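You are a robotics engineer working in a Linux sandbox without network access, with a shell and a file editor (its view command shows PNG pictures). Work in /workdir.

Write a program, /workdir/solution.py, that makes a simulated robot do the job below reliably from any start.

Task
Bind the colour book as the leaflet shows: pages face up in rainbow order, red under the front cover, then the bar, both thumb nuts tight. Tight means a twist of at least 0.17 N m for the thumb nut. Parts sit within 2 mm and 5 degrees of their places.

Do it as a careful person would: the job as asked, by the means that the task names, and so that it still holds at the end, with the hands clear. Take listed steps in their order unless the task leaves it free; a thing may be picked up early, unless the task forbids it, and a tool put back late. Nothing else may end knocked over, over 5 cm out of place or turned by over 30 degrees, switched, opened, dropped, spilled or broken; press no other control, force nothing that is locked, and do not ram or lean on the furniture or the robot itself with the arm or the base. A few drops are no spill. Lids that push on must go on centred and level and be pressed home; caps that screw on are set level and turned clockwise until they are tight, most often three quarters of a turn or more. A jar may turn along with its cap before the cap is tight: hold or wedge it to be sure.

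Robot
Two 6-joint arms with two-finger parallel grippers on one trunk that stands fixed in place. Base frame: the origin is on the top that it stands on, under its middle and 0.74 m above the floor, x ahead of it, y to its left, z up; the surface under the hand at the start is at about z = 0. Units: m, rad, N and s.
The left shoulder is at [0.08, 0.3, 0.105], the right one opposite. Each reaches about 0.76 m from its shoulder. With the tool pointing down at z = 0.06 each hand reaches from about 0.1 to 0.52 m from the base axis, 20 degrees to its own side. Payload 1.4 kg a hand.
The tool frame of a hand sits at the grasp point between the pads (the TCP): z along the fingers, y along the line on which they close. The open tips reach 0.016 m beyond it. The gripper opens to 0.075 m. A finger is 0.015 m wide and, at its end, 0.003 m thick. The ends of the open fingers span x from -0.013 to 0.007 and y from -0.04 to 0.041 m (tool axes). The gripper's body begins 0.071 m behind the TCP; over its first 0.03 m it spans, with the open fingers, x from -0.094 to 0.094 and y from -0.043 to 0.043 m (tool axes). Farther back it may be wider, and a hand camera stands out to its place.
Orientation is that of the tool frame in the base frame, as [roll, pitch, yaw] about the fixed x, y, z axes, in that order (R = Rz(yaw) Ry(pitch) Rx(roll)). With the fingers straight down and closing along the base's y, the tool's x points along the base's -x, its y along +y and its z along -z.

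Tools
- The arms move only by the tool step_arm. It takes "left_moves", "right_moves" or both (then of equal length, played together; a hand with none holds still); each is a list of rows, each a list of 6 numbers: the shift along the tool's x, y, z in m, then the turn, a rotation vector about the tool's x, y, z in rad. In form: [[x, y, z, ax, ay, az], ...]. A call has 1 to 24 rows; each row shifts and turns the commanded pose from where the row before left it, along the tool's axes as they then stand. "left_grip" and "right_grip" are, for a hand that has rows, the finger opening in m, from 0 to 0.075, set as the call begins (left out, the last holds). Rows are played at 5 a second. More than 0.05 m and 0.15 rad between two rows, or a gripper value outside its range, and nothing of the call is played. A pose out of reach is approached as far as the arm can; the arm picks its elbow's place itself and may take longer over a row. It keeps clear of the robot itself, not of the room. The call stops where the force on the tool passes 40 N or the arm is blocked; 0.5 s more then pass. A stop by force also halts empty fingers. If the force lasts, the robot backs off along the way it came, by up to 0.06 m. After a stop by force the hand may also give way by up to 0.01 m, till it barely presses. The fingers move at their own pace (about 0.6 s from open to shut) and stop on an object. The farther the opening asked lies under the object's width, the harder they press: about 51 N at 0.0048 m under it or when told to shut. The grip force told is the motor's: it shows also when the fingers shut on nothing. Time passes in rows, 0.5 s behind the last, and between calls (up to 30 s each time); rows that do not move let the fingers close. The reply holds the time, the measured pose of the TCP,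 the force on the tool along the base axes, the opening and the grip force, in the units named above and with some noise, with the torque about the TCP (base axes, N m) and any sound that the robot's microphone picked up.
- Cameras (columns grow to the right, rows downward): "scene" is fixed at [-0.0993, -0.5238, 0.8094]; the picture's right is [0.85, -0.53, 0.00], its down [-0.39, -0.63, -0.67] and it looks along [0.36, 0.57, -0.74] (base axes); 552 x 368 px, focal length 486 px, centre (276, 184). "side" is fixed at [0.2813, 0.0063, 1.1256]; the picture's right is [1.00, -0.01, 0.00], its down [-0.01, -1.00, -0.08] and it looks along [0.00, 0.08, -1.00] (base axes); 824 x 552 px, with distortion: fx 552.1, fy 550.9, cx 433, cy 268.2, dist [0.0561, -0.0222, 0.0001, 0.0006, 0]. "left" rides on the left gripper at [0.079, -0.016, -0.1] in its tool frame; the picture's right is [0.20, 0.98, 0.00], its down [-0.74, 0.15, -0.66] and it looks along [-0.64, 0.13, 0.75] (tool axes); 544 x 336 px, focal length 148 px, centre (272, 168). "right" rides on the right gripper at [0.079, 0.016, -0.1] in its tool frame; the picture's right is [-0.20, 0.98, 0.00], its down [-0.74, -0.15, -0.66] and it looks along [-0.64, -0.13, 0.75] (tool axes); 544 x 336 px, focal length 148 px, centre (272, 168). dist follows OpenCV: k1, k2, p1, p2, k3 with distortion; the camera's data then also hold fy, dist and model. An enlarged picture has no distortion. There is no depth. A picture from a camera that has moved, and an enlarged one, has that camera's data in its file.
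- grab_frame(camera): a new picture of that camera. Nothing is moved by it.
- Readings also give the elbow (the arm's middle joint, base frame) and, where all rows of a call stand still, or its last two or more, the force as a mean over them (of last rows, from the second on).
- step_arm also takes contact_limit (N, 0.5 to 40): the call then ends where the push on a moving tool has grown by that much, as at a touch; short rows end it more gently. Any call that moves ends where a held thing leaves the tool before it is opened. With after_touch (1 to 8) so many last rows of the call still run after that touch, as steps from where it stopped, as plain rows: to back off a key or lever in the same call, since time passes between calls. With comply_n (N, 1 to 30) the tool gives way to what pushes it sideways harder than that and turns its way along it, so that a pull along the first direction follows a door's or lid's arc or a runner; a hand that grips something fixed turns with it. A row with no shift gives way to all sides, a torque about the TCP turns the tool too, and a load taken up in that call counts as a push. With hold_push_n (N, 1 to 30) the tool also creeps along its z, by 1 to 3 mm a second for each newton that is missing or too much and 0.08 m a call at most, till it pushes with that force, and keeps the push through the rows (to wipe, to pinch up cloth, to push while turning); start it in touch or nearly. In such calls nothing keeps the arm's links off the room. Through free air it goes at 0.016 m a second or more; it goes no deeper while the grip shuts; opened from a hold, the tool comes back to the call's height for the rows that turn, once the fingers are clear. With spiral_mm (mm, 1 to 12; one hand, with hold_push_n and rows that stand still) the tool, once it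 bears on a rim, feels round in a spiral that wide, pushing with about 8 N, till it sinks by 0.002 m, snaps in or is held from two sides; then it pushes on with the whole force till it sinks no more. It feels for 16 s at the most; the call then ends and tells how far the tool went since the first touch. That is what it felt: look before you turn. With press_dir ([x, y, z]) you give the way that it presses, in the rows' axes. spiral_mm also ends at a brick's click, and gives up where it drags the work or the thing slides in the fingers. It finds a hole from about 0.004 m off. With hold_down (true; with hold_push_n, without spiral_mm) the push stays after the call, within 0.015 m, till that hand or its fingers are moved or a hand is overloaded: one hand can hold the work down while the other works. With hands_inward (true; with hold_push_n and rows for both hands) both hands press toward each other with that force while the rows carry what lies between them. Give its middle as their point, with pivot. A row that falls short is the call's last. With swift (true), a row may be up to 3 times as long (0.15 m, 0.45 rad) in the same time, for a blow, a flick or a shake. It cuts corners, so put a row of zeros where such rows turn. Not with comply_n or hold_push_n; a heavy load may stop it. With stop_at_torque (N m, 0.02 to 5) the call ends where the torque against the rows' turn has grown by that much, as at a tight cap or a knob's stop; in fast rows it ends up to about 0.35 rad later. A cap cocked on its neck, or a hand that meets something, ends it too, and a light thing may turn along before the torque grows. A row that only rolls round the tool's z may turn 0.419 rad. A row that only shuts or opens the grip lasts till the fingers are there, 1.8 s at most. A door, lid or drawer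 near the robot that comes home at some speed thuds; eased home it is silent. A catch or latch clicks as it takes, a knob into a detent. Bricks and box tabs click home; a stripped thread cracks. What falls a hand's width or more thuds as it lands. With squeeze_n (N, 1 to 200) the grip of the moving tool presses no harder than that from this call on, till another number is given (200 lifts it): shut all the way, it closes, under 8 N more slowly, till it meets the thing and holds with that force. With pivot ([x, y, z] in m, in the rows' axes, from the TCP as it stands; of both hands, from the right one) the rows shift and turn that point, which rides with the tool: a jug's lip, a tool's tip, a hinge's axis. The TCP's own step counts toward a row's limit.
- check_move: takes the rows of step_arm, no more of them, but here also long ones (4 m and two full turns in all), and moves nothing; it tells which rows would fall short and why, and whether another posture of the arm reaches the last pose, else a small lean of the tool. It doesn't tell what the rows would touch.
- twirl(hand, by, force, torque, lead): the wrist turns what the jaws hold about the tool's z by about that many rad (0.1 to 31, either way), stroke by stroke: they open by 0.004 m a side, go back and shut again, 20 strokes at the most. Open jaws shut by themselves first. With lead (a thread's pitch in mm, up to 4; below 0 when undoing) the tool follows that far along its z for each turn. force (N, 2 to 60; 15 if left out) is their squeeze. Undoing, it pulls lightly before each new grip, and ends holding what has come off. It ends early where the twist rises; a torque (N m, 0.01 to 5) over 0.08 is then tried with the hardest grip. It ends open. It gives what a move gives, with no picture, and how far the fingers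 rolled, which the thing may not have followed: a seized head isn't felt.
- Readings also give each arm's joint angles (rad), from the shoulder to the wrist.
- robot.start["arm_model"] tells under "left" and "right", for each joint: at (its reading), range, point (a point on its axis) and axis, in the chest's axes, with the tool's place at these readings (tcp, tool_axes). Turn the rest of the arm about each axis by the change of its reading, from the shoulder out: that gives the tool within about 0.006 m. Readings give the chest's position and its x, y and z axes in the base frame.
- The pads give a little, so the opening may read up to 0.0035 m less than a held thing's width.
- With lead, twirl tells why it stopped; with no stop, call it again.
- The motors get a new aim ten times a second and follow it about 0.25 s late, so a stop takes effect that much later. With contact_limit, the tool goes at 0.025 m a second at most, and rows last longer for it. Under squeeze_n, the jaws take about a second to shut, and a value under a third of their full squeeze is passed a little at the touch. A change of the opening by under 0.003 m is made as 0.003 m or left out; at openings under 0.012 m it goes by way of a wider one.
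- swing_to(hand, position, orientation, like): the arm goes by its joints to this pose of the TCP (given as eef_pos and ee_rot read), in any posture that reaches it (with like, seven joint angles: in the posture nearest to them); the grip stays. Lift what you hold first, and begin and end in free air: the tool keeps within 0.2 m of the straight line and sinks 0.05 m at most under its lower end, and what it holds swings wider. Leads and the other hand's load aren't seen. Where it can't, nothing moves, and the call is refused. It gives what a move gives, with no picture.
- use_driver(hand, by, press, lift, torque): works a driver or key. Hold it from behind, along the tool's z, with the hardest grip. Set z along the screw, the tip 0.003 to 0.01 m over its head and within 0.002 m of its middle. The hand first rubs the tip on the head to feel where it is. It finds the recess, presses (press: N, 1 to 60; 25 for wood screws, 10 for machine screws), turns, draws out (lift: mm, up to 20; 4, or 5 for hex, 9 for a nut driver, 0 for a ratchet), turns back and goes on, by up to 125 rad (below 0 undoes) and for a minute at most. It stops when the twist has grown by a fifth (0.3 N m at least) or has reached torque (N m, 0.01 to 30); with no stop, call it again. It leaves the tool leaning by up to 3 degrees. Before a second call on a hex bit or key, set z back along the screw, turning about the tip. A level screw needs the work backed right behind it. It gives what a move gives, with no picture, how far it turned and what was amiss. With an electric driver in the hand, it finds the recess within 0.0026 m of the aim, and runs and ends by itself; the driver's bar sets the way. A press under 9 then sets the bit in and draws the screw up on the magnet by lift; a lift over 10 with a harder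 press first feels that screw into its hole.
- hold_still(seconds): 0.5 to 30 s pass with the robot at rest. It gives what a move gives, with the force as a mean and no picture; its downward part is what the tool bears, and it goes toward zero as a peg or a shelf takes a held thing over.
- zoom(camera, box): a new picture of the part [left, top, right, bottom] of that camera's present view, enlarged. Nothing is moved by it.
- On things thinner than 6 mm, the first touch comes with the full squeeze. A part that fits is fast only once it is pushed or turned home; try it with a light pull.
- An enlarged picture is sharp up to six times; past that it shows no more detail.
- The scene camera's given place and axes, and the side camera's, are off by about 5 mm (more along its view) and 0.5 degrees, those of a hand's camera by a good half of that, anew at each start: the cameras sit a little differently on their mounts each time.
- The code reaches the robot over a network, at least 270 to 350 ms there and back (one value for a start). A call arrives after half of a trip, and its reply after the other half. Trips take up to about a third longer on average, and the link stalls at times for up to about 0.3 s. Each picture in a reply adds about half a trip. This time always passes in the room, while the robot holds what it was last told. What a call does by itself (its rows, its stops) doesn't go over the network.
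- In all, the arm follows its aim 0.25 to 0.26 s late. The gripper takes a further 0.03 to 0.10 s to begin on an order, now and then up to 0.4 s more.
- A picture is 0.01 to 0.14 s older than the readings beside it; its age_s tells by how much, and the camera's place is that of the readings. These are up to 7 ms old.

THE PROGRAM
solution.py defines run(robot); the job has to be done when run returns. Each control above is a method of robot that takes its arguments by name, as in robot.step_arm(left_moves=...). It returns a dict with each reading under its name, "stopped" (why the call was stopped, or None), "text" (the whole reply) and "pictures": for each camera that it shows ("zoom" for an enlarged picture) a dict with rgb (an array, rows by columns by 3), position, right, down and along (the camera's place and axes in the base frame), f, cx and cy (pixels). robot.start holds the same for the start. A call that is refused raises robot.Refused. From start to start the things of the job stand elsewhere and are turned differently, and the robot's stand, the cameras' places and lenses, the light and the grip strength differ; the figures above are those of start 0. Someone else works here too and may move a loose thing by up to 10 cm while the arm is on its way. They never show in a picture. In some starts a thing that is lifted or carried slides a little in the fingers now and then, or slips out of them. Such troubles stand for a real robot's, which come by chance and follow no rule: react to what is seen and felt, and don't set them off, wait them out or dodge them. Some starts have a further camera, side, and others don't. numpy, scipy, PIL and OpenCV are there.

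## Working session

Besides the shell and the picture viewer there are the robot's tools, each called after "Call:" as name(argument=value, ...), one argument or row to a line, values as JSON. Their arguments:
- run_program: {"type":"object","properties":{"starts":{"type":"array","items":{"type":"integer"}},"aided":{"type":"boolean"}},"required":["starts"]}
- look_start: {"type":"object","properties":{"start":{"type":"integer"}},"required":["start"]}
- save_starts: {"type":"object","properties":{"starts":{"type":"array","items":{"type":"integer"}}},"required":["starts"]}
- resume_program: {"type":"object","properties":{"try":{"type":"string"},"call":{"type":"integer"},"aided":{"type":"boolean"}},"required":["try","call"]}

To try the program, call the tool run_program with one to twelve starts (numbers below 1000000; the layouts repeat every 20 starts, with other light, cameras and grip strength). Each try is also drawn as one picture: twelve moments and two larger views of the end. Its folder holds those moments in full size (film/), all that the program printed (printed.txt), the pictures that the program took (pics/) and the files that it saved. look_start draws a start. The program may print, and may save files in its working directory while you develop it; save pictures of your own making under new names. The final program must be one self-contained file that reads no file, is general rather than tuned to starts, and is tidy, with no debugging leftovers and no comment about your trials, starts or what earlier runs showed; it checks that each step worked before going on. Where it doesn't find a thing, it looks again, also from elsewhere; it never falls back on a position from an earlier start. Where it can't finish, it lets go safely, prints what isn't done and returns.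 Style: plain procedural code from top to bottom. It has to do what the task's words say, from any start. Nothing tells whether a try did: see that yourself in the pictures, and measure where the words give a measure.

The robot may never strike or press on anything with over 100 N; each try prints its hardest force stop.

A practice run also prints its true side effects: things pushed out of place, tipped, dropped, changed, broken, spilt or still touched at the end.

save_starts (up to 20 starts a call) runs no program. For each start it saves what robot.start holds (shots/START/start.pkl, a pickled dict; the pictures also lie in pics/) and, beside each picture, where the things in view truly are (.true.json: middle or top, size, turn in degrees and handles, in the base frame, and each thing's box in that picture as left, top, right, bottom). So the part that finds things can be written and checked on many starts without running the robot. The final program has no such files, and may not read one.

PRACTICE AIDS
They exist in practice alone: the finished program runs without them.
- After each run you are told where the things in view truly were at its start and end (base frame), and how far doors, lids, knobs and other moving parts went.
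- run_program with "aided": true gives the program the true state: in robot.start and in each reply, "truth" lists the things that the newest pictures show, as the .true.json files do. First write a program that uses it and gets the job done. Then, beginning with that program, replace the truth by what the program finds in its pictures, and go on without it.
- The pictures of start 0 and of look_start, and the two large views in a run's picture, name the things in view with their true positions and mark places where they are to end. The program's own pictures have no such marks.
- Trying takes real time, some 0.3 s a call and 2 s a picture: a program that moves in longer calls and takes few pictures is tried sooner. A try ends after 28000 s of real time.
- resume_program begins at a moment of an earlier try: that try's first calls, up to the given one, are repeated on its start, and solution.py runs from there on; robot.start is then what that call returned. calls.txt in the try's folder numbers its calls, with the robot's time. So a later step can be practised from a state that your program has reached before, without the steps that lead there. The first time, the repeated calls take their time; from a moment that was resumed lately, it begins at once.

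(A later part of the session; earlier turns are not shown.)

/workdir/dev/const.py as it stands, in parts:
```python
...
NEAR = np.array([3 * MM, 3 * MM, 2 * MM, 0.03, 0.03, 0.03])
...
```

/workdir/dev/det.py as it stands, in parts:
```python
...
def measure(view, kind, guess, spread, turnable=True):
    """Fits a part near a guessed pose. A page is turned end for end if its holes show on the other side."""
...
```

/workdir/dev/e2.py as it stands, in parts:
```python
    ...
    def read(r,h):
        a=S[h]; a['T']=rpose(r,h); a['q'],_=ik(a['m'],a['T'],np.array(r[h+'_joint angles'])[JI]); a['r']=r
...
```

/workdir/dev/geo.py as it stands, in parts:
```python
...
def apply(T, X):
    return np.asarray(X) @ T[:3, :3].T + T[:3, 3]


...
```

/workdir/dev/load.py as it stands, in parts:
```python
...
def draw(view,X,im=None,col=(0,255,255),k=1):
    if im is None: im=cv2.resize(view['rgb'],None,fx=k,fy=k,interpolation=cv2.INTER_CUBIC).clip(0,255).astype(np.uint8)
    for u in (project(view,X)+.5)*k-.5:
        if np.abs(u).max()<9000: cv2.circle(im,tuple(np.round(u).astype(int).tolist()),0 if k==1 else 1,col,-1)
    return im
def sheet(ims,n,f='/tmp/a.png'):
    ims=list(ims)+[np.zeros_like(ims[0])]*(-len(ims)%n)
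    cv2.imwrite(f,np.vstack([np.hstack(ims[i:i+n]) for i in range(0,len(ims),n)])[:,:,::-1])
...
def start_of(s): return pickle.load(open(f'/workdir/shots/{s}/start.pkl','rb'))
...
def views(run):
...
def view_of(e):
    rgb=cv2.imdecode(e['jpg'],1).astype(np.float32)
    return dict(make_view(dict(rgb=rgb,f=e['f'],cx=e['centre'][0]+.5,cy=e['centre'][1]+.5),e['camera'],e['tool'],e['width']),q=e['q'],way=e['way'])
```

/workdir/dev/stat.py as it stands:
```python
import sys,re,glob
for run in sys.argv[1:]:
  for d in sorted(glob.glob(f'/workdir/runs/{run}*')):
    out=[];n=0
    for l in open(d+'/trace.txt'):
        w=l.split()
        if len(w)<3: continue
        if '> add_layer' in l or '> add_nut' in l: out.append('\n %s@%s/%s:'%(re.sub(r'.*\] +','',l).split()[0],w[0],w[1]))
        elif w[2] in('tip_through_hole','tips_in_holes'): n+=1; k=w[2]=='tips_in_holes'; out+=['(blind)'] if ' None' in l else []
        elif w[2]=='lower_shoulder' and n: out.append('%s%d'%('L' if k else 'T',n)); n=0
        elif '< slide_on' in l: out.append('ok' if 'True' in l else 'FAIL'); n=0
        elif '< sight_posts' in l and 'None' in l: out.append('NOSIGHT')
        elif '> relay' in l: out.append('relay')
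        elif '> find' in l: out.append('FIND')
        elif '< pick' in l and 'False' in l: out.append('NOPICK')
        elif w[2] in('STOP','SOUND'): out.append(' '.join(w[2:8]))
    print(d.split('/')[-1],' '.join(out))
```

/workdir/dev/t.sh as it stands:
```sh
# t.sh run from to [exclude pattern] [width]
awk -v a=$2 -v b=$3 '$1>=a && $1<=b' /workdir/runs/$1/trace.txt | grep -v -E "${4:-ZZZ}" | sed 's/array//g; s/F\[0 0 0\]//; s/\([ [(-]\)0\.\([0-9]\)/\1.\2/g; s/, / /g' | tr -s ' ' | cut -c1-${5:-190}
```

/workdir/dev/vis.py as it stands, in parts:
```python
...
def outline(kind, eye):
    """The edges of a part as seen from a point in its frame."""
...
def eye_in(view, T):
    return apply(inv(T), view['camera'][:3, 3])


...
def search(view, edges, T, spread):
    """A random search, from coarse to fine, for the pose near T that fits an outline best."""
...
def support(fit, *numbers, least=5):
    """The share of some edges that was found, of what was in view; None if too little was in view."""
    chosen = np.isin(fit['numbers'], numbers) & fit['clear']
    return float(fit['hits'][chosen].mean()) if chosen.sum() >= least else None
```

```bash
cd /workdir; python3 dev/stat.py 029 | tr -d '\n' | sed 's/029_start/\n&/g' | sed 's/@[0-9]*\/[0-9]*//g' | tr -s ' ' | cut -c1-560; echo; tail -42 runs/029_start35/trace.txt | grep -v -E "set_aim" | sed 's/array//g' | tr -s ' ' | cut -c1-200
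```

```text
029_start34 pink: FIND T7 L5 L6 ok purple: relay T7 L7 ok blue: relay T6 L4 L6 ok green: T5 L10 ok yellow: T4 L8 L9 ok orange: relay T4 L4 L8 ok red: relay NOPICK FIND T8 L11 ok front: relay T7 L5 ok bar: T5 L11 ok 0: relay 1:
029_start35 pink: T11 T4 L3 L3 ok purple: relay T14 L4 L2 L5 ok blue: relay T12 L6 ok green: T12 L7 ok yellow: T8 L6 ok orange: relay T11 L10 ok red: T3 L14 L14 L14 L14 (blind) FAIL
029_start36 pink: T12 L3 L7 ok purple: relay NOPICK FIND T4 L6 ok blue: relay T3 L3 ok green: T5 L5 ok yellow: T10 L5 ok orange: relay T4 L6 ok red: T8 L14 ok front: relay T7 L4 L5 L4 ok bar: T12 L6 ok 0: relay 1:
029_start37 pink: T4 L2 L8 ok purple: relay T1 L6 ok blue: relay T10 L5 L4 ok green: T4 L6 ok yellow: T12 L7 ok orange: relay T7 L7 L8 ok red: T3 L6 L3 ok front: relay T5 L5 ok bar: T6 L6 ok 0: 1: FIND FIND FIND
029_start38 pink: T5 L5 L6 ok purple: relay T5 L4 ok blue: relay T14 L7 ok green: T11 L7 ok yellow: T5 L7 ok orange: relay T4 L4 ok red: T11 L10 ok front: relay NOPICK FIND T14 L5 L4 ok bar: T6 L3 ok 0: relay 1:
029_start39 pink: T4 L3 L5 L5 L12 L8 ok purple: relay T6 L6 ok blue: relay T6 L6 ok green: T11 L7 ok yellow: T5 L5 ok orange: relay T3 L14 ok red: relay NOPICK FIND T8 L10 ok front: relay T10 L4 ok bar: T10 L7 ok 0: relay 1:
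029_start42 pink: FIND T8 L1 L7 ok purple: relay T5 L6 ok blue: relay T10 L5 ok green: T4 L9 ok yellow: T3 L9 L8 L11 L10 ok orange: relay T6 L7 ok red: T7 L7 L7 L3 ok front: relay T6 L5 ok bar: T4 L5 ok 0: relay NOPICK FIND relay 1: NOPICK FIND
029_start44 pink: T5 L7 L7 ok purple: relay T8 L5 ok blue: relay T5 L6 ok green: T8 L8 ok yellow: T6 L13 ok orange: relay T1 L8 L11 ok red: T8 T8 FAIL T14 T12 L7 ok front: relay T8 L5 L3 ok bar: T5 L6 ok 0: relay 1:
029_start45 pink: T5 L5 L7 ok purple: relay T5 L6 ok blue: relay NOPICK FIND T6 L8 L7 ok green: T7 L5 ok yellow: T14 L5 ok orange: relay T10 L6 ok red: T6 L11 ok front: relay T8 L3 ok bar: T7 T7 L7 ok 0: relay 1: relay
029_start47 pink: T4 L11 L6 L2 L8 L6 L14 ok purple: relay T13 L4 ok blue: relay T4 L7 ok green: T4 L9 ok yellow: T4 L3 ok orange: relay T5 L3 ok red: T6 L8 ok front: relay T1 L6 ok bar: T14 L5 ok 0: relay 1:
029_start50 pink: T4 L5 L4 ok purple: relay T3 L3 L7 L2 L7 L8 ok blue: relay T11 L1 L4 L3 L6 L8 L6 ok green: T5 L5 ok yellow: T3 L5 ok orange: relay T4 L4 L4 L14 L6 L8 L6 ok red: T2 L9 ok front: relay T11 L3 L7 ok bar: T2 L4 ok 0: 1: relay
029_start51 pink: T4 L2 ok purple: relay T3 L4 ok blue: STOP step_arm stopped in row 3 NOPICK T7 L5 ok green: FIND T3 L5 ok yellow: T4 L9 ok orange: relay STOP step_arm stopped in row 3 NOPICK relay T3 L7 ok red: T4 L3 ok front: NOPICK NOPICK NOPICK T11 L12 ok bar: FIND T2 L8 ok 0: 1:

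 686 919 < sight_posts = False 
 686 919 > back_off L red page
 687 922 move L (312.9 108.0 80.0 y87.4 t174.7) = True (([-0.4, -1. , -1.8, -2.2, 3.7, -0.4]), ([ 0.3, 0. , -4.9]))
 688 923 < back_off = None 
 688 923 > sight_posts L 
 689 925 travel L (297.2 109.5 75.6 y87.4 t174.5) (312.2 108.8 67.6 y87.4 t174.5) = True [ 0.4 -0.9 0.1 -2.9 -4.8 -1.3]
 690 925 measure v690 page (311.5 109.6 56.7 y-92.7 t0.4) [ 3. 3. 2. 30. 30. 30.] = fit[page (311.7 108.3 56.4 y-92.7 t0.8) s[0.44, 0.93, 0.99, 0.99] h0.32 hs0.77 c(10 0.93 0.56)] 
 690 925 measure v690 page (311.5 109.6 56.7 y-92.7 t0.4) [ 12. 3. 4. 60. 180. 60.] = fit[page (311.7 108.3 56.4 y-92.7 t0.9) s[0.44, 0.93, 0.99, 0.99] h0.32 hs0.77 c(10 0.93 0.56)] 
 690 925 check_load L = None (-1.1 -1.0 -11.6 y-0.3 t5.5) w53.1 z [53.7 53.9] F[0 0 0]
 690 925 < sight_posts = False 
 690 925 > back_off L red page
 690 925 < back_off = None 
 690 925 > sight_posts L 
 691 929 travel L (297.2 109.5 75.6 y87.4 t174.5) (312.2 108.8 67.6 y87.4 t174.5) = True [-0.2 0.3 0. 3.4 5.5 4.4]
 692 929 measure v692 page (310.8 110.6 56.2 y-92.4 t0.3) [ 3. 3. 2. 30. 30. 30.] = fit[page (311.0 109.3 55.9 y-92.4 t0.9) s[0.48, 0.93, 0.99, 0.99] h0.32 hs0.94 c(9 0.93 0.55)] 
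 692 929 measure v692 page (310.8 110.6 56.2 y-92.4 t0.3) [ 12. 3. 4. 60. 180. 60.] = fit[page (311.4 109.2 57.1 y-92.4 t4.9) s[0.96, 0.99, 0.99] h0.32 hs0.87 c(9 0.93 0.55)] 
 692 929 check_load L = v692 (0.2 -0.4 -10.6 y-0.2 t3.9) w53.1 z [52.9 52.2] F[0 0 0]
 693 931 move L (312.5 108.6 80.0 y87.6 t174.2) = True (([-0.2, -0.9, -2.6, -0.8, 6.3, 0.7]), ([-1. , -1.7, -4.6]))
 695 934 travel L (295.8 110.9 74.8 y87.6 t176.1) (310.8 110.2 66.8 y87.6 t176.1) = True [-2. -0. -1. 1.4 5.6 -5.7]
 696 934 measure v696 page (309.1 110.4 55.2 y-92.9 t0.2) [ 3. 3. 2. 30. 30. 30.] = fit[page (309.1 110.4 55.2 y-92.9 t0.4) s[0.92, 0.99, 0.99] h0.18 hs0.83 c(9 0.92 0.57)] 
 696 934 check_load L = v696 (0.2 -0.4 -10.6 y-0.2 t3.7) w53.1 z [52.5 51.9] F[0 0 0]
 696 934 measure_posts v696 (326.0 110.0 6.2 y-92.7 t0.0) [2.5 2.5 0.8 3. 3. 5. ] = posts[(330.5 104.0 6.6 y-92.8 t0.0) [0.94, 0.76] n[52, 6]] 
 697 937 move L (309.3 109.9 80.0 y87.4 t176.0) = True (([ 0.2, -1.1, -0.9, -2. , 5.5, -0.3]), ([ 2.4, -2.1, -4.7]))
 699 940 travel L (300.3 105.0 74.0 y87.5 t176.3) (315.3 104.3 66.0 y87.5 t176.3) = True [-0.4 -0.2 0.1 1.7 2.3 3.9]
 700 940 measure v700 page (315.3 104.8 55.8 y-92.5 t0.2) [ 3. 3. 2. 30. 30. 30.] = fit[page (315.3 104.8 55.9 y-92.5 t0.4) s[0.44, 0.93, 0.99, 0.99] h0.20 hs0.90 c(9 0.92 0.55)] 
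 700 940 measure v700 page (315.3 104.8 55.8 y-92.5 t0.2) [ 12. 3. 4. 60. 180. 60.] = fit[page (315.3 104.8 55.6 y-92.5 t0.8) s[0.08, 0.93, 0.99, 0.99] h0.20 hs0.94 c(9 0.92 0.55)] 
 700 940 check_load L = None (0.2 -0.4 -10.6 y-0.2 t3.7) w53.1 z [53. 52.7] F[0 0 0]
 700 940 < sight_posts = False 
 700 940 > back_off L red page
 701 943 move L (315.5 104.3 80.0 y87.8 t176.1) = True (([-0.3, -0.7, -0.7, 0.3, 4.8, -0.8]), ([-0.3, -0.2, -5.5]))
 702 944 < back_off = None 
 702 944 < add_layer = False 
 702 944 > set_back L (195.0 75.0 3.0 y0.0 t0.0)
 703 950 travel L (195.4 75.3 16.2 y-179.7 t176.3) = True [-1.7 3.1 1.1 18. 8. 8.2]
 705 954 move L (193.8 84.7 80.0 y-179.0 t174.7) = True (([ 1.7, 0.4, 0.2, -2.5, -4.6, -0.9]), ([-1.5, -0.8, -4.2]))
 706 955 < set_back = None 
 707 959 travel L (295.6 409.8 120.0 y-155.0 t174.3) = True [ 0.3 1.1 -0.9 -3.2 1.8 12.2]
```

```bash
cd /workdir; tail -12 runs/029_start37/trace.txt | tr -s ' ' | cut -c1-200; python3 dev/nuts.py 029 | cut -c1-220
```

```text
 839 1350 move L (531.5 174.2 2.0 y157.9 t160.0) = True (array([-16.2, -8.7, 74.2, -13.3, -39.4, -3.5]), array([-12.4, -2. , 28.2]))
 841 1354 lower_shoulder L 0.0060 = True tool (513.8 164.4 83.3 y157.6 t157.1) F[-13. 3.3 3. ]
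 843 1358 < tip_nut = True 
 843 1358 > find [L R] second nut
 844 1361 travel L (394.9 241.0 120.0 y-140.0 t174.3) = True [-0.3 0.7 -0.9 5.6 0.1 6.9]
 846 1361 measure_fallen v846 [510.6 203.1 12. ] = fit[nut (522.0 223.2 25.1 y103.1 t82.6) s[0.88, 1.0] h-0.02 hs0.99 c(28 0.27 0.85)] 
 846 1361 < find = True 
 846 1361 > tip_nut [L R] second nut
 846 1361 < tip_nut = False 
 846 1361 < fetch = False 
 846 1361 < add_nut = False 
 847 1366 travel L (295.7 409.9 120.0 y-155.0 t174.3) = True [-0.9 1.1 2.2 9.5 -1.8 27.1]
029_start34 
  nut0@696: setL 5.2/84 4.4/84 3.8/84 3.2/83 2.6/83 1.4/82 0.9/82 0.2/82 -0.4/82 [8 1 3 2 6 7 7 10 13 22 18 24] -0.5/97 
  nut1@910: setR 5.4/97 4.9/98 4.2/98 3.6/98 3.0/99 2.4/99 1.7/100 1.0/100 0.5/101 -0.1/102 [13 20 28] -0.4/104
029_start35 
029_start36 
  nut0@625: setL 4.5/82 3.8/82 3.2/82 2.6/81 1.9/81 0.9/81 0.2/80 -0.3/80 [6 0 3 1 0 0 1 2 0 0] -1.0/80 [6 2 4 11 4 10] -1.3/89 [23] -1.3/91 
  nut1@850: setL 4.4/91 4.0/91 3.3/91 2.8/91 2.2/92 1.4/93 0.9/93 0.3/93 -0.2/94 -0.9/94 [13 18 25] -0.7/108
029_start37 
  nut0@611: setL 5.3/84 4.6/83 4.0/83 3.4/83 2.8/83 1.7/83 1.1/82 0.4/82 [7 0 4 3 2 5 2 -1 1 0 -1 0] -0.2/82 [11 13 18 19] -0.4/91 [25] -0.5/91 
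  nut1@820: FIND@820 FIND@832 FIND@843
029_start38 
  nut0@620: setL 4.7/93 4.0/92 3.3/91 2.7/91 2.2/91 1.1/90 0.5/90 -0.2/89 -0.8/89 [6 4 1 1 1 2 1 -3 1 5 4 10 9] -1.2/90 [20 30] -1.1/94 
  nut1@848: setL 4.6/94 4.1/95 3.5/95 2.8/96 2.3/97 1.6/97 0.9/97 0.4/98 -0.3/99 -0.8/99 [18 18 21 26] 0.0/105
029_start39 
  nut0@674: setL 5.0/90 4.4/90 3.8/90 3.1/90 2.5/90 1.5/91 0.9/91 0.2/92 -0.5/92 [6 15 12 26] -0.8/97 
  nut1@876: setR 5.0/96 4.4/96 3.8/96 3.2/97 2.4/97 1.9/97 1.3/97 0.7/98 0.1/99 -0.5/100 [6 -3 7 18 22 18 4 23] -0.8/108
029_start42 
  nut0@700: NOPICK@703 FIND@703 setL 5.2/81 4.5/81 4.0/81 3.2/81 2.8/81 1.6/81 0.9/80 [6] 0.4/81 [7 5 9 7 1 7 6 -1 0 0 -4 -1 0 0] -0.3/81 [8 5 3 1 4 4 4 3 10 6 16 17 22 23] -0.6/86 
  nut1@919: NOPICK@922 FIND@922 setR 5.0/87 4.6/87 4.0/87 3.3/88 2.7/88 2.0/89 1.4/89 0.8/90 0.2/91 -0.4/91 [9 16 24] -0.7/94
029_start44 
  nut0@715: setL 4.9/85 4.1/85 3.5/85 2.9/85 2.2/85 1.2/85 0.7/85 -0.1/85 -0.7/86 [7 12 21 17 19 24] -0.9/96 
  nut1@927: setR 5.2/97 4.7/98 3.9/98 3.3/99 2.8/99 2.1/100 1.5/101 0.9/101 0.3/102 [6 2 0 4 -2 0 0 6 2 3 -1 -1] -0.4/103 [9 18 24] -1.0/109
029_start45 
  nut0@636: setL 5.0/89 4.4/90 3.8/90 3.2/89 2.6/89 1.5/88 0.9/89 0.3/89 -0.3/89 [7 14 10 15] -0.5/93 [16 20 17 26] -0.3/108 
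  nut1@861: setL 4.9/108 4.3/109 3.8/109 3.0/109 2.5/109 1.9/110 1.2/110 0.8/111 0.0/111 [6 2] -0.4/113 [8 19 15 25] -0.7/117
029_start47 
  nut0@636: setL 4.5/87 3.7/87 3.2/87 2.6/87 2.0/86 0.8/86 0.2/86 [7 4 1 -1 1 2 -1 0 -2 1 -3 0] -0.5/87 -1.0/87 [6 2 -2 0 0 1 4 7 10 20 14 15 19] -1.1/95 [27] -1.1/96 
  nut1@871: setL 4.5/96 4.1/96 3.6/97 2.9/97 2.2/99 1.7/99 1.2/100 0.5/100 -0.1/101 -0.8/102 [21 20 22 24] -1.0/104
029_start50 
  nut0@761: setL 5.0/88 4.4/88 3.9/87 3.3/86 2.6/86 1.4/86 0.9/86 0.2/86 -0.3/86 [13 14 21 19 23] -0.6/92 
  nut1@950: setL 5.0/92 4.5/92 3.8/93 3.2/93 2.5/93 1.9/93 1.2/93 0.6/93 0.0/94 [10] -0.6/94 [15 19 15 28] -0.5/101
029_start51 
  nut0@559: setL 5.1/91 4.6/90 3.9/90 3.4/90 2.8/90 1.7/90 1.0/90 0.3/90 -0.4/90 [7 2 1 8] -0.6/90 [15 25] -0.6/92 
  nut1@744: setL 4.6/92 4.1/94 3.6/94 2.9/95 2.3/95 1.7/96 1.1/97 0.6/97 -0.1/98 -0.6/100 [10 18 16 18 24] -0.5/114
```

```bash
cd /workdir; grep name_marks runs/029_start37/trace.txt | cut -c1-220; grep -E "measure v[0-9]+ nut \(2[012][0-9.]+ -(18|19|20)" runs/029_start37/trace.txt | tr -s ' ' | cut -c1-200 | head; sh dev/t.sh 029_start37 820 839 "set_aim" 190; echo; grep -B3 -A2 STOP runs/029_start51/trace.txt | sed 's/array//g' | tr -s ' ' | cut -c1-260;
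```

```text
  92   116    name_marks  = None book(293.7 25.6 5.0 y-86.1 t0.0) bar(180.0 244.5 14.0 y74.2 t0.0) first nut(207.2 -119.7 18.0 y13.2 t0.0) orange page(336.7 -269.1 17.0 y1.6 t0.0) red page(308.2 363.7 17.0 y2.8 t0.0) pin
 28 29 measure v23 nut (215.4 -191.1 12.0 y0.0 t0.0) [ 6. 6. 7. 50. 50. 60.] = fit[nut (214.6 -191.4 15.2 y6.3 t0.3) s[0.71, 0.98] h0.05 hs0.53 c(44 0.99 0.21)] 
 820 1309 measure v820 nut (284.3 88.0 53.0 y-91.7 t0.0) [ 1. 1. 2. 10. 10. 0.] = fit[nut (285.0 87.7 49.5 y-104.8 t0.2) s[.95 .99] h0.17 hs0.91 c(41 .99 .19)] 
 820 1309 inspect_nut = [(285.0 87.7 49.5 y-104.8 t0.0) -.0005] 
 820 1309 < screw_down = True 
 820 1309 < add_nut = True 
 820 1309 STATE ('add_nut' 1)
 820 1309 > add_nut [L R] 1
 820 1309 > fetch [L R] second nut L (281.4 -7.9 60.2 y-91.7 t0.0)
 820 1309 > find [L R] second nut
 821 1314 travel L (330.1 300.0 120.0 y180.0 t174.3) = True [-.2 1.7 .3 -.4 -2.6 5.9]
 823 1314 measure_fallen v823 [289.1 87.1 12. ] = fit[nut (284.2 102.3 2.0 y-80.9 t130.5) s[.99 .99] h0.02 hs0.99 c(58 .87 .39)] 
 823 1314 < find = True 
 823 1314 > tip_nut [L R] second nut
 824 1322 travel L (284.2 102.2 50.4 y88.7 t160.0) = True [-1.4 1.1 -1.7 5.2 1.9 -1.9]
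 825 1322 measure v825 nut (284.2 102.3 2.0 y-80.9 t130.5) [ 6. 6. 7. 50. 50. 60.] = fit[nut (281.6 99.6 -5.7 y-80.4 t130.9) s[.38 .98] h0.08 hs0.98 c(252 .56 .34)] 
 826 1324 move L (281.6 99.5 7.7 y88.7 t160.0) = True (([-1.2 5.1 32.7 -1.9 -5.3 15.5]) ([ 2.1 5.3 31.1]))
 828 1328 lower_shoulder L .0060 = True tool (282.8 103.0 45.5 y89.6 t159.8) F[-2.3 2.8 10.7]
 831 1334 move L (295.6 96.8 80.0 y88.9 t158.3) = True (([ .2 1.1 1.9 -7. -6. 4. ]) ([-1.4 .4 -4.8]))
 832 1335 < tip_nut = True 
 832 1335 > find [L R] second nut
 833 1337 travel L (305.3 79.2 120.0 y95.0 t174.3) = True [-.7 -.5 -.4 -4.6 2.2 -.4]
 835 1337 measure_fallen v835 [268.6 87.2 12. ] = fit[nut (266.1 101.5 .6 y-89.6 t105.6) s[.71 .99] h0.01 hs0.99 c(326 .53 .28)] 
 836 1337 measure_fallen v836 [537.6 179.2 12. ] = fit[nut (530.4 175.1 -8.9 y-170.5 t137.9) s[.99 1.0] h-.02 hs0.99 c(18 .24 .27)] 
 836 1337 < find = True 
 836 1337 > tip_nut [L R] second nut
 837 1346 travel L (530.1 175.3 40.1 y157.9 t160.0) = True [-12.5 -10.6 49.1 -12.5 -42.8 -35.7]
 838 1346 measure v838 nut (530.4 175.1 -8.9 y-170.5 t137.9) [ 6. 6. 7. 50. 50. 60.] = fit[nut (531.9 174.1 -12.0 y-165.2 t127.9) s[.82 .99] h-.11 hs0.91 c(24 .31 .39)] 
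 839 1350 move L (531.5 174.2 2.0 y157.9 t160.0) = True (([-16.2 -8.7 74.2 -13.3 -39.4 -3.5]) ([-12.4 -2. 28.2]))

 168 269 measure v168 page (340.8 40.6 17.0 y-0.0 t0.0) [ 6. 6. 7. 50. 50. 60.] = fit[page (340.1 41.4 18.1 y-0.1 t0.1) s[0.99, 1.0, 1.0, 1.0] h0.56 hs0.75 c(216 0.72 0.59)] 
 169 271 move L (340.1 41.4 28.3 y179.9 t180.0) = True (([ 1.3, 0.3, 3.7, -5. , -11.4, 3. ]), ([0.6, 0.8, 3.5]))
 171 275 lower_shoulder L 0.0020 = True tool (341.4 41.8 31.6 y-179.9 t179.4) F[-2.2 1.4 2.6]
 173 280 STOP step_arm stopped in row 3 (left hand): the held thing left the tool; the commanded pose is now the measured one
 173 280 move L (341.5 42.0 80.0 y-179.9 t179.4) = False (([ 0.5, 0.2, -20. , 4.7, 7.3, 0.9]), ([-0.5, 0.1, 1. ]))
 173 280 check_load L = None None
--
 324 509 measure v324 page (336.6 -120.9 17.0 y0.7 t0.0) [ 6. 6. 7. 50. 50. 60.] = fit[page (336.5 -122.8 17.8 y0.5 t0.6) s[0.98, 0.98, 0.99, 0.99] h0.27 hs0.98 c(25 0.84 0.94)] 
 325 512 move R (336.5 -122.8 28.0 y-179.5 t180.0) = True (([ 10.3, 1.3, 4. , 10.5, -23.6, -4.9]), ([0.3, 0.7, 3. ]))
 326 514 lower_shoulder R 0.0020 = True tool (353.9 -123.8 31.7 y179.5 t178.1) F[-3.9 -1.2 0.8]
 328 519 STOP step_arm stopped in row 3 (right hand): the held thing left the tool; the commanded pose is now the measured one
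 328 519 move R (353.9 -123.7 80.0 y179.6 t178.1) = False (([ 10.8, 1.7, -17.7, 5.4, -14.7, -9.7]), ([-0.2, -0.3, 0. ]))
 328 519 check_load R = None None
```

```bash
cd /workdir; cat > /tmp/v.py <<'E'
exec(open('/workdir/dev/load.py').read())
ims=[]
V=views('029_start35')
for i in (690,700):
    e=V[i]; v=view_of(e); f=measure(v,'page',v['tool']@e['load']['pose'],NEAR,turnable=False); T=f['pose']; X=apply(T,outline('page',eye_in(v,T))[:,:3])
    im=draw(v,X[(f['hits']>.5)&f['clear']],k=1); im=draw(v,X[(f['hits']<=.5)&f['clear']],im,col=(255,255,0),k=1); ims.append(im)
    print([(k,int((f['clear']&(f['numbers']==k)).sum()),support(f,k)) for k in range(6)])
V=views('029_start37')
for i in (845,846): ims.append(view_of(V[i])['rgb'].astype(np.uint8))
print([i.shape for i in ims]); sheet([cv2.resize(i,(544,336)) for i in ims],2)
E
python3 /tmp/v.py
```

```text
[(0, 22, 0.9938251376152039), (1, 25, 0.4343827962875366), (2, 30, 0.9294966459274292), (3, 27, 0.991731584072113), (4, 14, 0.9743313193321228), (5, 14, 0.5660167932510376)]
[(0, 22, 0.9925428628921509), (1, 9, 0.3291308581829071), (2, 30, 0.9302470684051514), (3, 27, 0.9902167916297913), (4, 14, 0.9547418355941772), (5, 14, 0.8492841720581055)]
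[(336, 544, 3), (336, 544, 3), (336, 544, 3), (336, 544, 3)]
```

View /tmp/a.png

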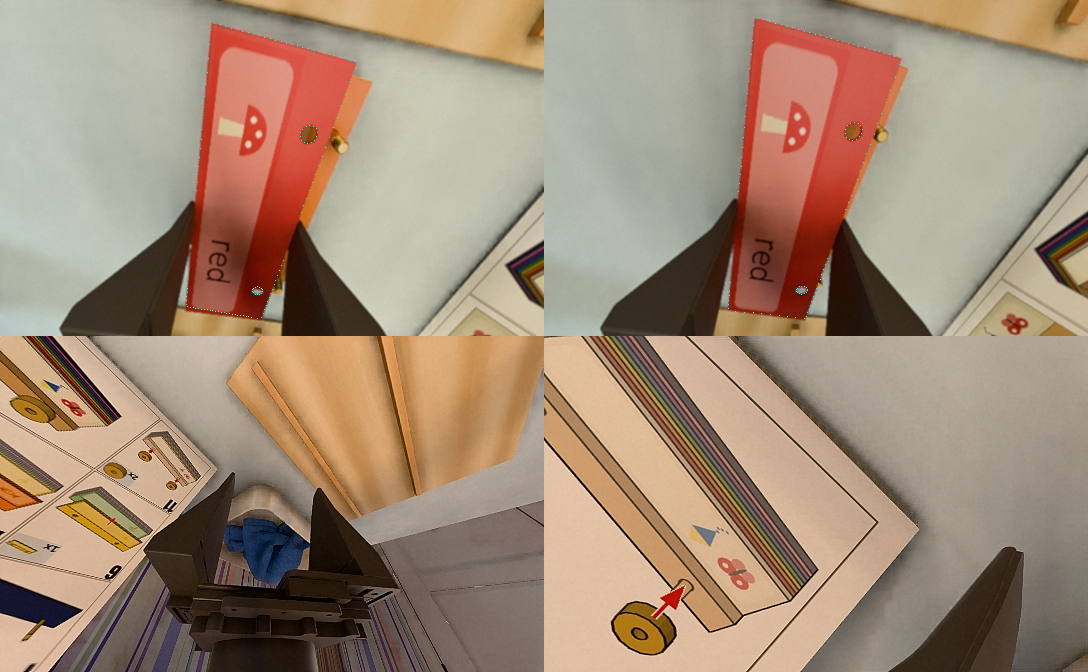

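```bash
cd /workdir; grep -E "calibrate_mount" runs/029_start51/trace.txt | tr -s ' '; awk '/> pick/{p=1} /< pick/{p=0} p' runs/029_start51/trace.txt | grep -E "> pick|move|lower|check_load" | grep -v " 80.0 y" | sed 's/array//g; s/F\[0 0 0\]//; s/\([ [(-]\)0\.\([0-9]\)/\1.\2/g; s/, / /g' | tr -s ' ' | cut -c1-150 | head -64; cat > /tmp/v.py <<'E'
exec(open('/workdir/dev/load.py').read())
ims=[]
for run,i in (('029_start37',845),('029_start51',None)):
    V=views(run)
    if i is None: i=[k for k in sorted(V) if V[k]['f']<200 and V[k]['hand']=='right'][2]
    v=view_of(V[i]); im=cv2.resize(v['rgb'],None,fx=3,fy=3,interpolation=cv2.INTER_CUBIC).clip(0,255).astype(np.uint8)
    m=cv2.resize(v['clear'],None,fx=3,fy=3,interpolation=cv2.INTER_NEAREST).astype(np.uint8); im[cv2.morphologyEx(m,cv2.MORPH_GRADIENT,np.ones((2,2)))>0]=(0,255,0)
    ims.append(im[330:760,400:1250])
sheet(ims,1)
E
python3 /tmp/v.py
```

```text
 3 4 calibrate_mount R = True [ 0.1 -3.2 -2.4]
 45 64 calibrate_mount L = True [ 3. -3.1 -4.7]
 84 121 > pick L pink page (.0 .0 10.2 y180.0 t180.0)
 87 126 move L (339.7 427.5 27.8 y-179.2 t180.0) = True (([ .1 1.1 2. 3.2 -.5 -.2]) ([.9 .5 3. ]))
 88 128 lower_shoulder L .0020 = True tool (339.3 428.6 28.0 y-179.1 t179.6) F[-1.3 -1.4 .9]
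 92 134 check_load L = v92 (.2 .2 -10.2 y0.2 t0.2) w53.0 z [66. 65.5] 
 118 178 > pick R purple page (.0 .0 10.2 y180.0 t180.0)
 121 184 move R (337.2 -206.9 27.4 y-179.4 t180.0) = True (([ .4 .3 .2 -2.3 -1. -1.5]) ([.2 1.1 4.3]))
 125 190 check_load R = v125 (-1.1 .2 -10.1 y0.3 t0.4) w53.0 z [65.7 66.2] 
 130 206 > pick L purple page (.0 .0 10.2 y180.0 t180.0)
 133 214 move L (150.1 133.3 14.4 y179.8 t180.0) = True (([-2.3 2.5 1.5 7.2 12.3 -3.5]) ([ 2.3 -1. 4.9]))
 135 217 lower_shoulder L .0015 = True tool (147.4 135.9 16.0 y179.8 t178.9) F[-3.7 4.7 4.2]
 139 224 check_load L = v139 (2.2 .2 -11.8 y0.2 t0.7) w52.8 z [66.2 65.5] 
 166 263 > pick L blue page (.0 .0 10.2 y180.0 t180.0)
 169 271 move L (340.1 41.4 28.3 y179.9 t180.0) = True (([ 1.3 .3 3.7 -5. -11.4 3. ]) ([.6 .8 3.5]))
 171 275 lower_shoulder L .0020 = True tool (341.4 41.8 31.6 y-179.9 t179.4) F[-2.2 1.4 2.6]
 173 280 check_load L = None None
 176 285 > pick L blue page (.0 .0 10.2 y180.0 t180.0)
 179 290 move L (340.2 41.4 28.0 y179.9 t180.0) = True (([ .3 1. 1.3 -1.8 -4.5 2.9]) ([ 1.3 -1.2 2.8]))
 181 294 lower_shoulder L .0013 = True tool (340.8 42.6 29.3 y-179.9 t179.7) F[-3. 2.5 .9]
 185 300 check_load L = v185 (.0 .1 -11.6 y0.0 t0.5) w52.8 z [64.2 63.8] 
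 238 370 > pick L green page (.0 .0 10.2 y180.0 t180.0)
 241 380 move L (336.5 595.6 28.8 y-179.2 t180.0) = True (([ .1 .2 3.4 3.9 -5.1 1.8]) ([.3 .2 3.6]))
 243 384 lower_shoulder L .0020 = True tool (336.6 595.4 31.2 y-179.1 t179.8) F[-.1 -.8 1.9]
 247 390 check_load L = v247 (.7 .2 -12.9 y-.1 t0.1) w52.8 z [62.7 63.2] 
 275 430 > pick L yellow page (.0 .0 10.2 y180.0 t180.0)
 278 439 move L (341.1 342.7 27.7 y-179.2 t180.0) = True (([-1. .1 -.4 1.8 3.6 -2.7]) ([ 1.4 -.9 3.2]))
 282 444 check_load L = v282 (.9 .1 -9.8 y0.1 t0.1) w53.0 z [66.3 66. ] 
 322 505 > pick R orange page (.0 .0 10.2 y180.0 t180.0)
 325 512 move R (336.5 -122.8 28.0 y-179.5 t180.0) = True (([ 10.3 1.3 4. 10.5 -23.6 -4.9]) ([.3 .7 3. ]))
 326 514 lower_shoulder R .0020 = True tool (353.9 -123.8 31.7 y179.5 t178.1) F[-3.9 -1.2 .8]
 328 519 check_load R = None None
 331 524 > pick R orange page (.0 .0 10.2 y180.0 t180.0)
 334 530 move R (336.5 -117.5 28.2 y-179.1 t180.0) = True (([-.7 -.8 .9 -1.5 -3.9 .9]) ([1.4 .7 3.9]))
 338 536 check_load R = v338 (.6 .2 -11.3 y0.0 t0.6) w52.8 z [64.9 64.7] 
 343 551 > pick L orange page (.0 .0 10.2 y180.0 t180.0)
 346 558 move L (150.3 130.6 14.0 y179.7 t180.0) = True (([ -5.7 1. 1.8 3.8 3.2 -15.7]) ([-.5 .6 8.3]))
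 348 562 lower_shoulder L .0018 = True tool (143.3 130.9 15.8 y178.3 t179.8) F[2.7 5.3 5.3]
 352 568 check_load L = v352 (5.2 .3 -12.0 y1.2 t0.4) w53.0 z [64.7 65.2] 
 385 614 > pick L red page (.0 .0 10.2 y180.0 t180.0)
 389 624 move L (338.3 511.1 28.1 y-179.2 t180.0) = True (([-.1 2. 2.3 1.9 -5.1 4.5]) ([-.2 .7 3. ]))
 391 628 lower_shoulder L .0020 = True tool (337.1 513.1 27.8 y-178.9 t179.8) F[-3.5 -2. .4]
 395 634 check_load L = v395 (.9 .2 -10.0 y0.0 t0.4) w53.0 z [66.2 66.2] 
 422 674 > pick L front cover (.0 .0 9.7 y180.0 t175.0)
 425 683 move L (340.2 -43.1 28.8 y179.9 t175.0) = True (([ 2.7 -.1 6.4 -9.5 -12.3 -.6]) ([0. 1.2 2.8]))
 427 687 lower_shoulder L .0020 = True tool (343.8 -42.4 34.8 y-179.9 t174.2) F[-4.7 5.4 -.4]
 428 691 check_load L = None None
 431 697 > pick L front cover (.0 .0 9.7 y180.0 t175.0)
 434 702 move L (340.4 -42.7 29.0 y179.9 t175.0) = True (([ 1.1 -.3 4.7 -7.3 -9.5 2.1]) ([-1. 1.2 2.5]))
 436 706 lower_shoulder L .0020 = True tool (342.2 -42.7 33.9 y-179.9 t174.4) F[-6.3 6.3 -.2]
 437 710 check_load L = None None
 440 715 > pick L front cover (.0 .0 9.7 y180.0 t175.0)
 443 720 move L (340.6 -52.4 29.0 y-179.4 t175.0) = True (([ 2.2 -.3 6. -7.9 -12. 1.7]) ([-.7 2.8 2. ]))
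 445 724 lower_shoulder L .0020 = True tool (343.7 -52.0 35.1 y-179.1 t174.3) F[-1.8 3.3 1. ]
 446 729 check_load L = None None
 449 734 > pick L front cover (.0 .0 10.0 y180.0 t170.0)
 452 739 move L (340.6 -53.2 30.1 y-179.2 t170.0) = True (([-.1 .8 -2.3 3.7 5.5 5.9]) ([ 8.2 -9.3 1.1]))
 456 745 check_load L = v456 (-1.1 .3 -7.8 y-.1 t10.0) w53.0 z [69.8 69.9] 
 519 828 > pick L bar (.0 .0 9.5 y-.0 t180.0)
 522 838 move L (214.6 417.6 23.6 y-89.2 t180.0) = True (([-.6 .8 -.5 .5 2.3 -.2]) ([-.8 2.3 3.6]))
 526 844 check_load L = v526 (-.4 .2 -8.3 y-179.8 t0.7) w16.9 z [65. 64.] 
 559 894 > pick L first nut (.0 .0 7.7 y-154.3 t180.0)
 563 907 move L (214.9 24.8 25.7 y-141.5 t180.0) = True (([ .7 -.1 1. -1.7 -5.5 2.3]) ([ .4 -1.5 2.7]))
 567 913 check_load L = v567 (.8 .3 -8.8 y-25.7 t0.7) w23.8 z [57.6] 
 744 1325 > pick L second nut (.0 .0 7.7 y-154.3 t180.0)
 747 1335 move L (232.5 -54.9 25.6 y-150.2 t180.0) = True (([-.4 -.3 2.1 -4.2 -1.8 .6]) ([ .3 -1.3 3.5]))
```

View /tmp/a.png

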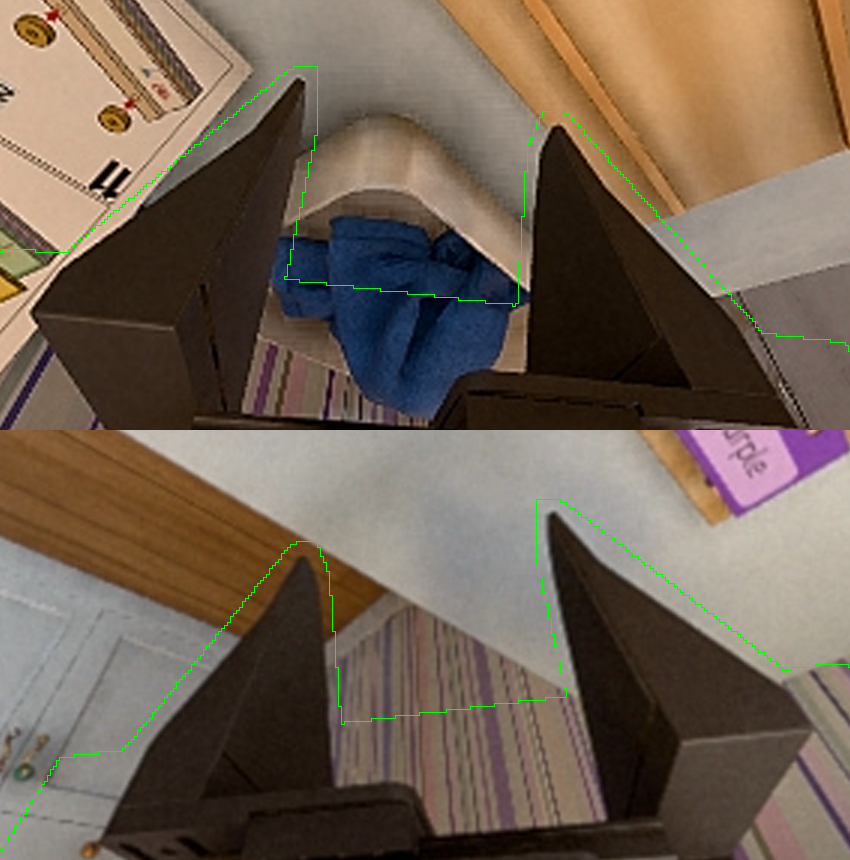

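```bash
cd /workdir; ls runs/029_start51 runs/029_start51/film 2>/dev/null; cat > /tmp/v.py <<'E'
exec(open('/workdir/dev/load.py').read())
V=views('029_start51'); ims=[view_of(V[i])['rgb'].astype(np.uint8) for i in (168,324,424)]
s=start_of(11); ims.append(s['pictures']['scene']['rgb'])
sheet([cv2.resize(i,(544,336)) for i in ims],2)
E
python3 /tmp/v.py; sed -n '425,428p' runs/029_start51/calls.txt | cut -c1-400
```

```text
runs/029_start51:
calls.txt
film
film.png
pics
printed.txt
solution.py
states.pkl
trace.txt
views0.pkl
views1.pkl

runs/029_start51/film:
00_0s.png
01_50s.png
02_111s.png
03_165s.png
04_262s.png
05_403s.png
06_624s.png
07_810s.png
08_1000s.png
09_1176s.png
10_1460s.png
11_1784s.png
425 682.8 s step_arm
426 685.1 s step_arm
427 686.8 s step_arm
428 691.4 s step_arm
```

View /tmp/a.png

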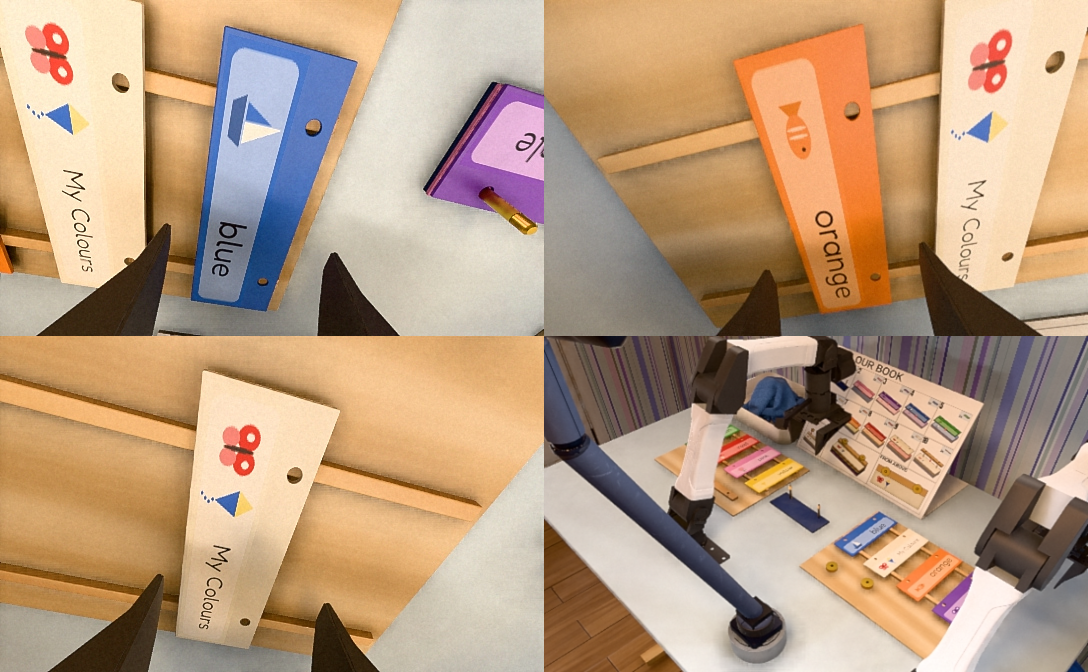

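```bash
cd /workdir; cat dev/e9.py; cat > dev/err.py <<'E'
import re,glob,sys,numpy as np
np.set_printoptions(precision=1,suppress=True,linewidth=200)
for run in sys.argv[1:]:
  for d in sorted(glob.glob(f'/workdir/runs/{run}*')):
    E={'pick':[],'nut':[]}; ctx=None; prev=''
    for l in open(d+'/trace.txt'):
        if '> pick' in l: ctx='pick'
        if '< pick' in l: ctx=None
        m=re.search(r' move [LR] \([-\d.]+ [-\d.]+ ([-\d.]+).*True \(array\(\[(.*?)\]',l)
        if m and ctx and float(m[1])<50: E['pick'].append([float(v) for v in m[2].split(',')])
        m=re.search(r' travel .*True \[(.*?)\]',l)
        if m and 'inspect_nut' in prev: E['nut'].append([float(v) for v in m[1].split()])
        prev=l
    print(d.split('/')[-1],*['%s %s sd%s'%(k,np.mean(v,0)[:3],np.std(v,0)[:3]) for k,v in E.items() if v])
E
python3 dev/err.py 026 029; sh dev/t.sh 029_start51 312 326 "measure|inspect|lies" 170
```

```text
def run(robot):
    np.set_printoptions(precision=1, suppress=True, linewidth=200)
    arm = make_arm(robot, 'left')
    P = level([0.35, 0.03, 0.10], -90 * DEG) @ pointing_down()
    f = open('log.txt', 'w')
    def ref(tag):
        out = []
        for s in (1, -1):
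            q = joints_for(arm, P)
            command(arm, [q - s * 0.05 * np.array([1, 1, -1, 1, 1, 1]), q - s * 0.02 * np.array([1, 1, -1, 1, 1, 1]), q], rest=2)
            out.append((arm['aims'] - arm['q']) * 1e3)
        print(tag, 'mean', (out[0] + out[1]) / 2, 'half', (out[0] - out[1]) / 2, file=f, flush=True)
    travel(arm, P, learn=False)
    ref('first'); ref('again')
    for i in range(40):
        way = np.array([0, 0, 0, 1, -1, 1.0]) * (1 if i // 4 % 2 else -1)
        command(arm, [edge_of_friction(arm, way) + way * 0.002 * (i % 4)])
    travel(arm, P, learn=False)
    ref('creeps')
    for k in range(2):
        for i in range(5):
            for h in (60, -150):
                travel(arm, level(P[:3, 3], h * DEG) @ pointing_down(), learn=False)
        travel(arm, P, learn=False)
        ref('strokes')
    for i in range(8):
        travel(arm, viewpoint(arm, 0.26, 25, 25), learn=False, rest=0)
        travel(arm, P, learn=False)
    ref('travels')
    for i in range(6): robot.hold_still(seconds=30)
    ref('waited')
    for i in range(3):
        q = arm['q']; set_aim(arm); print('moved', (arm['q'] - q) * 1e3, file=f)
        ref('set')
026_start20 pick [ 0.4 -0.4  0.5] sd[0.9 0.9 0.5] nut [-0.4 -0.3 -0.6] sd[0.5 0.3 0.6]
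026_start21 pick [-0.4  0.   0.7] sd[0.8 0.7 0.9] nut [-0.2 -0.1 -0.8] sd[0.7 0.7 1. ]
026_start22 pick [-1.   1.4  0. ] sd[1.1 1.4 1.3] nut [-0.3 -0.1 -1.4] sd[0.6 0.5 1.3]
026_start24 pick [-1.1  1.3  0.2] sd[1.1 1.6 1.9] nut [ 0.1  0.5 -0.9] sd[0.9 0.9 1.6]
026_start25 pick [-0.2  1.   0.3] sd[1.  1.4 1.1]
026_start26 pick [-1.6  1.4 -0.3] sd[1.7 1.8 1.2] nut [-0.3  0.1 -2.5] sd[0.8 0.8 1.8]
026_start27 pick [-0.5  1.   0.9] sd[1.  0.9 1.4] nut [ 0.3  0.9 -3.8] sd[0.6 0.5 1.4]
026_start28 pick [-0.1  0.6  0.5] sd[0.6 1.2 1.2] nut [-0.   0.2 -2.1] sd[0.5 0.5 1.5]
026_start29 pick [-0.3  0.9  1.1] sd[1.4 1.4 1.3] nut [-0.1 -0.6 -0.4] sd[0.5 0.5 1.3]
026_start30 pick [-0.9  0.9  0.5] sd[1.  1.5 1. ]
026_start32 pick [-0.4  1.   0.6] sd[1.2 1.7 1.6] nut [ 0.1  0.3 -0.6] sd[0.8 0.7 1.1]
026_start33 pick [0.1 0.1 0.7] sd[0.9 0.8 1.1] nut [-0.2 -0.3 -1.4] sd[0.7 0.7 1.3]
029_start34 pick [-0.9  0.7  0.2] sd[0.9 1.5 1.5] nut [-0.7  0.4 -1.2] sd[0.5 0.6 0.9]
029_start35 pick [-1.1  1.8  0.8] sd[0.8 2.2 1.5]
029_start36 pick [-1.4  0.9  0.5] sd[1.4 1.6 1.6] nut [-0.1  0.2 -0.7] sd[0.5 0.6 0.9]
029_start37 pick [-0.5  0.4  0.5] sd[0.8 1.2 1.1] nut [-0.4 -0.2 -0.6] sd[0.5 0.4 1. ]
029_start38 pick [-1.2  1.1  0.8] sd[1.6 1.7 1.3] nut [-0.1  0.4 -1.2] sd[0.6 0.5 0.7]
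029_start39 pick [-0.3  0.8  0.4] sd[0.9 1.8 1.1] nut [ 0.3  0.6 -1.3] sd[0.5 0.7 1.3]
029_start42 pick [-0.7  1.4  1. ] sd[1.2 1.8 1.4] nut [-0.5  0.1 -1.5] sd[0.5 0.4 1. ]
029_start44 pick [-0.8  1.   0.4] sd[0.8 1.8 1.4] nut [-0.1  0.3 -1.1] sd[0.6 0.5 1.5]
029_start45 pick [-0.2  0.5 -0.2] sd[0.8 1.2 1. ] nut [-0.4  0.3 -1.8] sd[0.8 0.9 1.5]
029_start47 pick [-1.   1.4  0.5] sd[1.  2.1 1.8] nut [-0.3  0.4 -0.8] sd[0.5 0.5 0.5]
029_start50 pick [-0.8  1.1  0.7] sd[1.  1.4 1. ] nut [-0.   0.2 -0.8] sd[0.6 0.6 0.7]
029_start51 pick [0.5 0.5 2.1] sd[3.  0.8 2.2] nut [ 0.1  0.5 -0.6] sd[0.4 0.5 0.7]
 313 486 check_load L = v313 (.7 .1 -9.7 y0.1 t0.1) w53.0 z [39.6 40.3] 
 313 486 tips_in_holes = (284.3 212.9 5.0 y-91.4 t0.0) M [ .3 -.3 -8.4 .5 -.3 -7.7]
 314 489 lower_shoulder L .0078 = True z [33.3 32.5] F[-2.7 .4 .2]
 315 489 check_load L = v315 (.7 .1 -9.9 y0.1 t0.2) w53.0 z [33.3 32.3] 
 315 489 < pass_rim = (284.3 212.9 5.0 y-91.4 t0.0) 
 316 492 move L (282.8 214.6 33.1 y88.5 t179.8) = True (([ .4 -.6 .6 -2.3 -.5 .5]) ([ 7. -4.1 .5]))
 317 492 check_load L = v317 (.7 .2 -9.9 y0.1 t0.3) w53.0 z [20.7 20.9] 
 317 492 < slide_on = True 
 319 497 move L (283.0 214.0 80.0 y88.5 t179.8) = True (([ .6 -.3 1.1 -3.1 -5.5 .1]) ([-.2 1.1 -4.6]))
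 320 498 set_aim L = None 
 321 498 < add_layer = True 
 321 498 STATE ('add_layer' 'orange page')
 321 498 > add_layer [L R] orange page
 321 498 > fetch [L R] orange page L (282.8 213.3 23.0 y-91.4 t0.0)
 321 498 > relay [L R] orange page L (282.8 213.3 23.0 y-91.4 t0.0)
 322 505 travel L (295.7 409.8 120.0 y-155.0 t174.3) = True [-.3 .5 -.1 .3 1.4 -8.5]
 322 505 > pick R orange page (.0 .0 10.2 y180.0 t180.0)
 323 509 travel R (336.6 -120.9 62.2 y-179.3 t180.0) = True [ 10.7 -.1 3.6 8.9 -20.8 -1.7]
 325 512 move R (336.5 -122.8 28.0 y-179.5 t180.0) = True (([ 10.3 1.3 4. 10.5 -23.6 -4.9]) ([.3 .7 3. ]))
 326 514 lower_shoulder R .0020 = True tool (353.9 -123.8 31.7 y179.5 t178.1) F[-3.9 -1.2 .8]
```

```bash
cd /workdir; cut -c1-200 runs/027_start27/trace.txt | grep -v -E "measure|RESUME|travel|move|check_load|set_aim" | tr -s ' ' | head -40; sed -n '313,326p' runs/029_start51/calls.txt
```

```text
313 486.6 s zoom
314 489.3 s step_arm
315 489.7 s zoom
316 492.0 s step_arm
317 492.4 s zoom
318 494.7 s step_arm
319 496.7 s step_arm
320 497.9 s swing_to
321 498.2 s zoom
322 505.1 s step_arm
323 509.0 s step_arm
324 509.4 s zoom
325 512.0 s step_arm
326 514.2 s step_armcut: runs/027_start27/trace.txt: No such file or directory
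```

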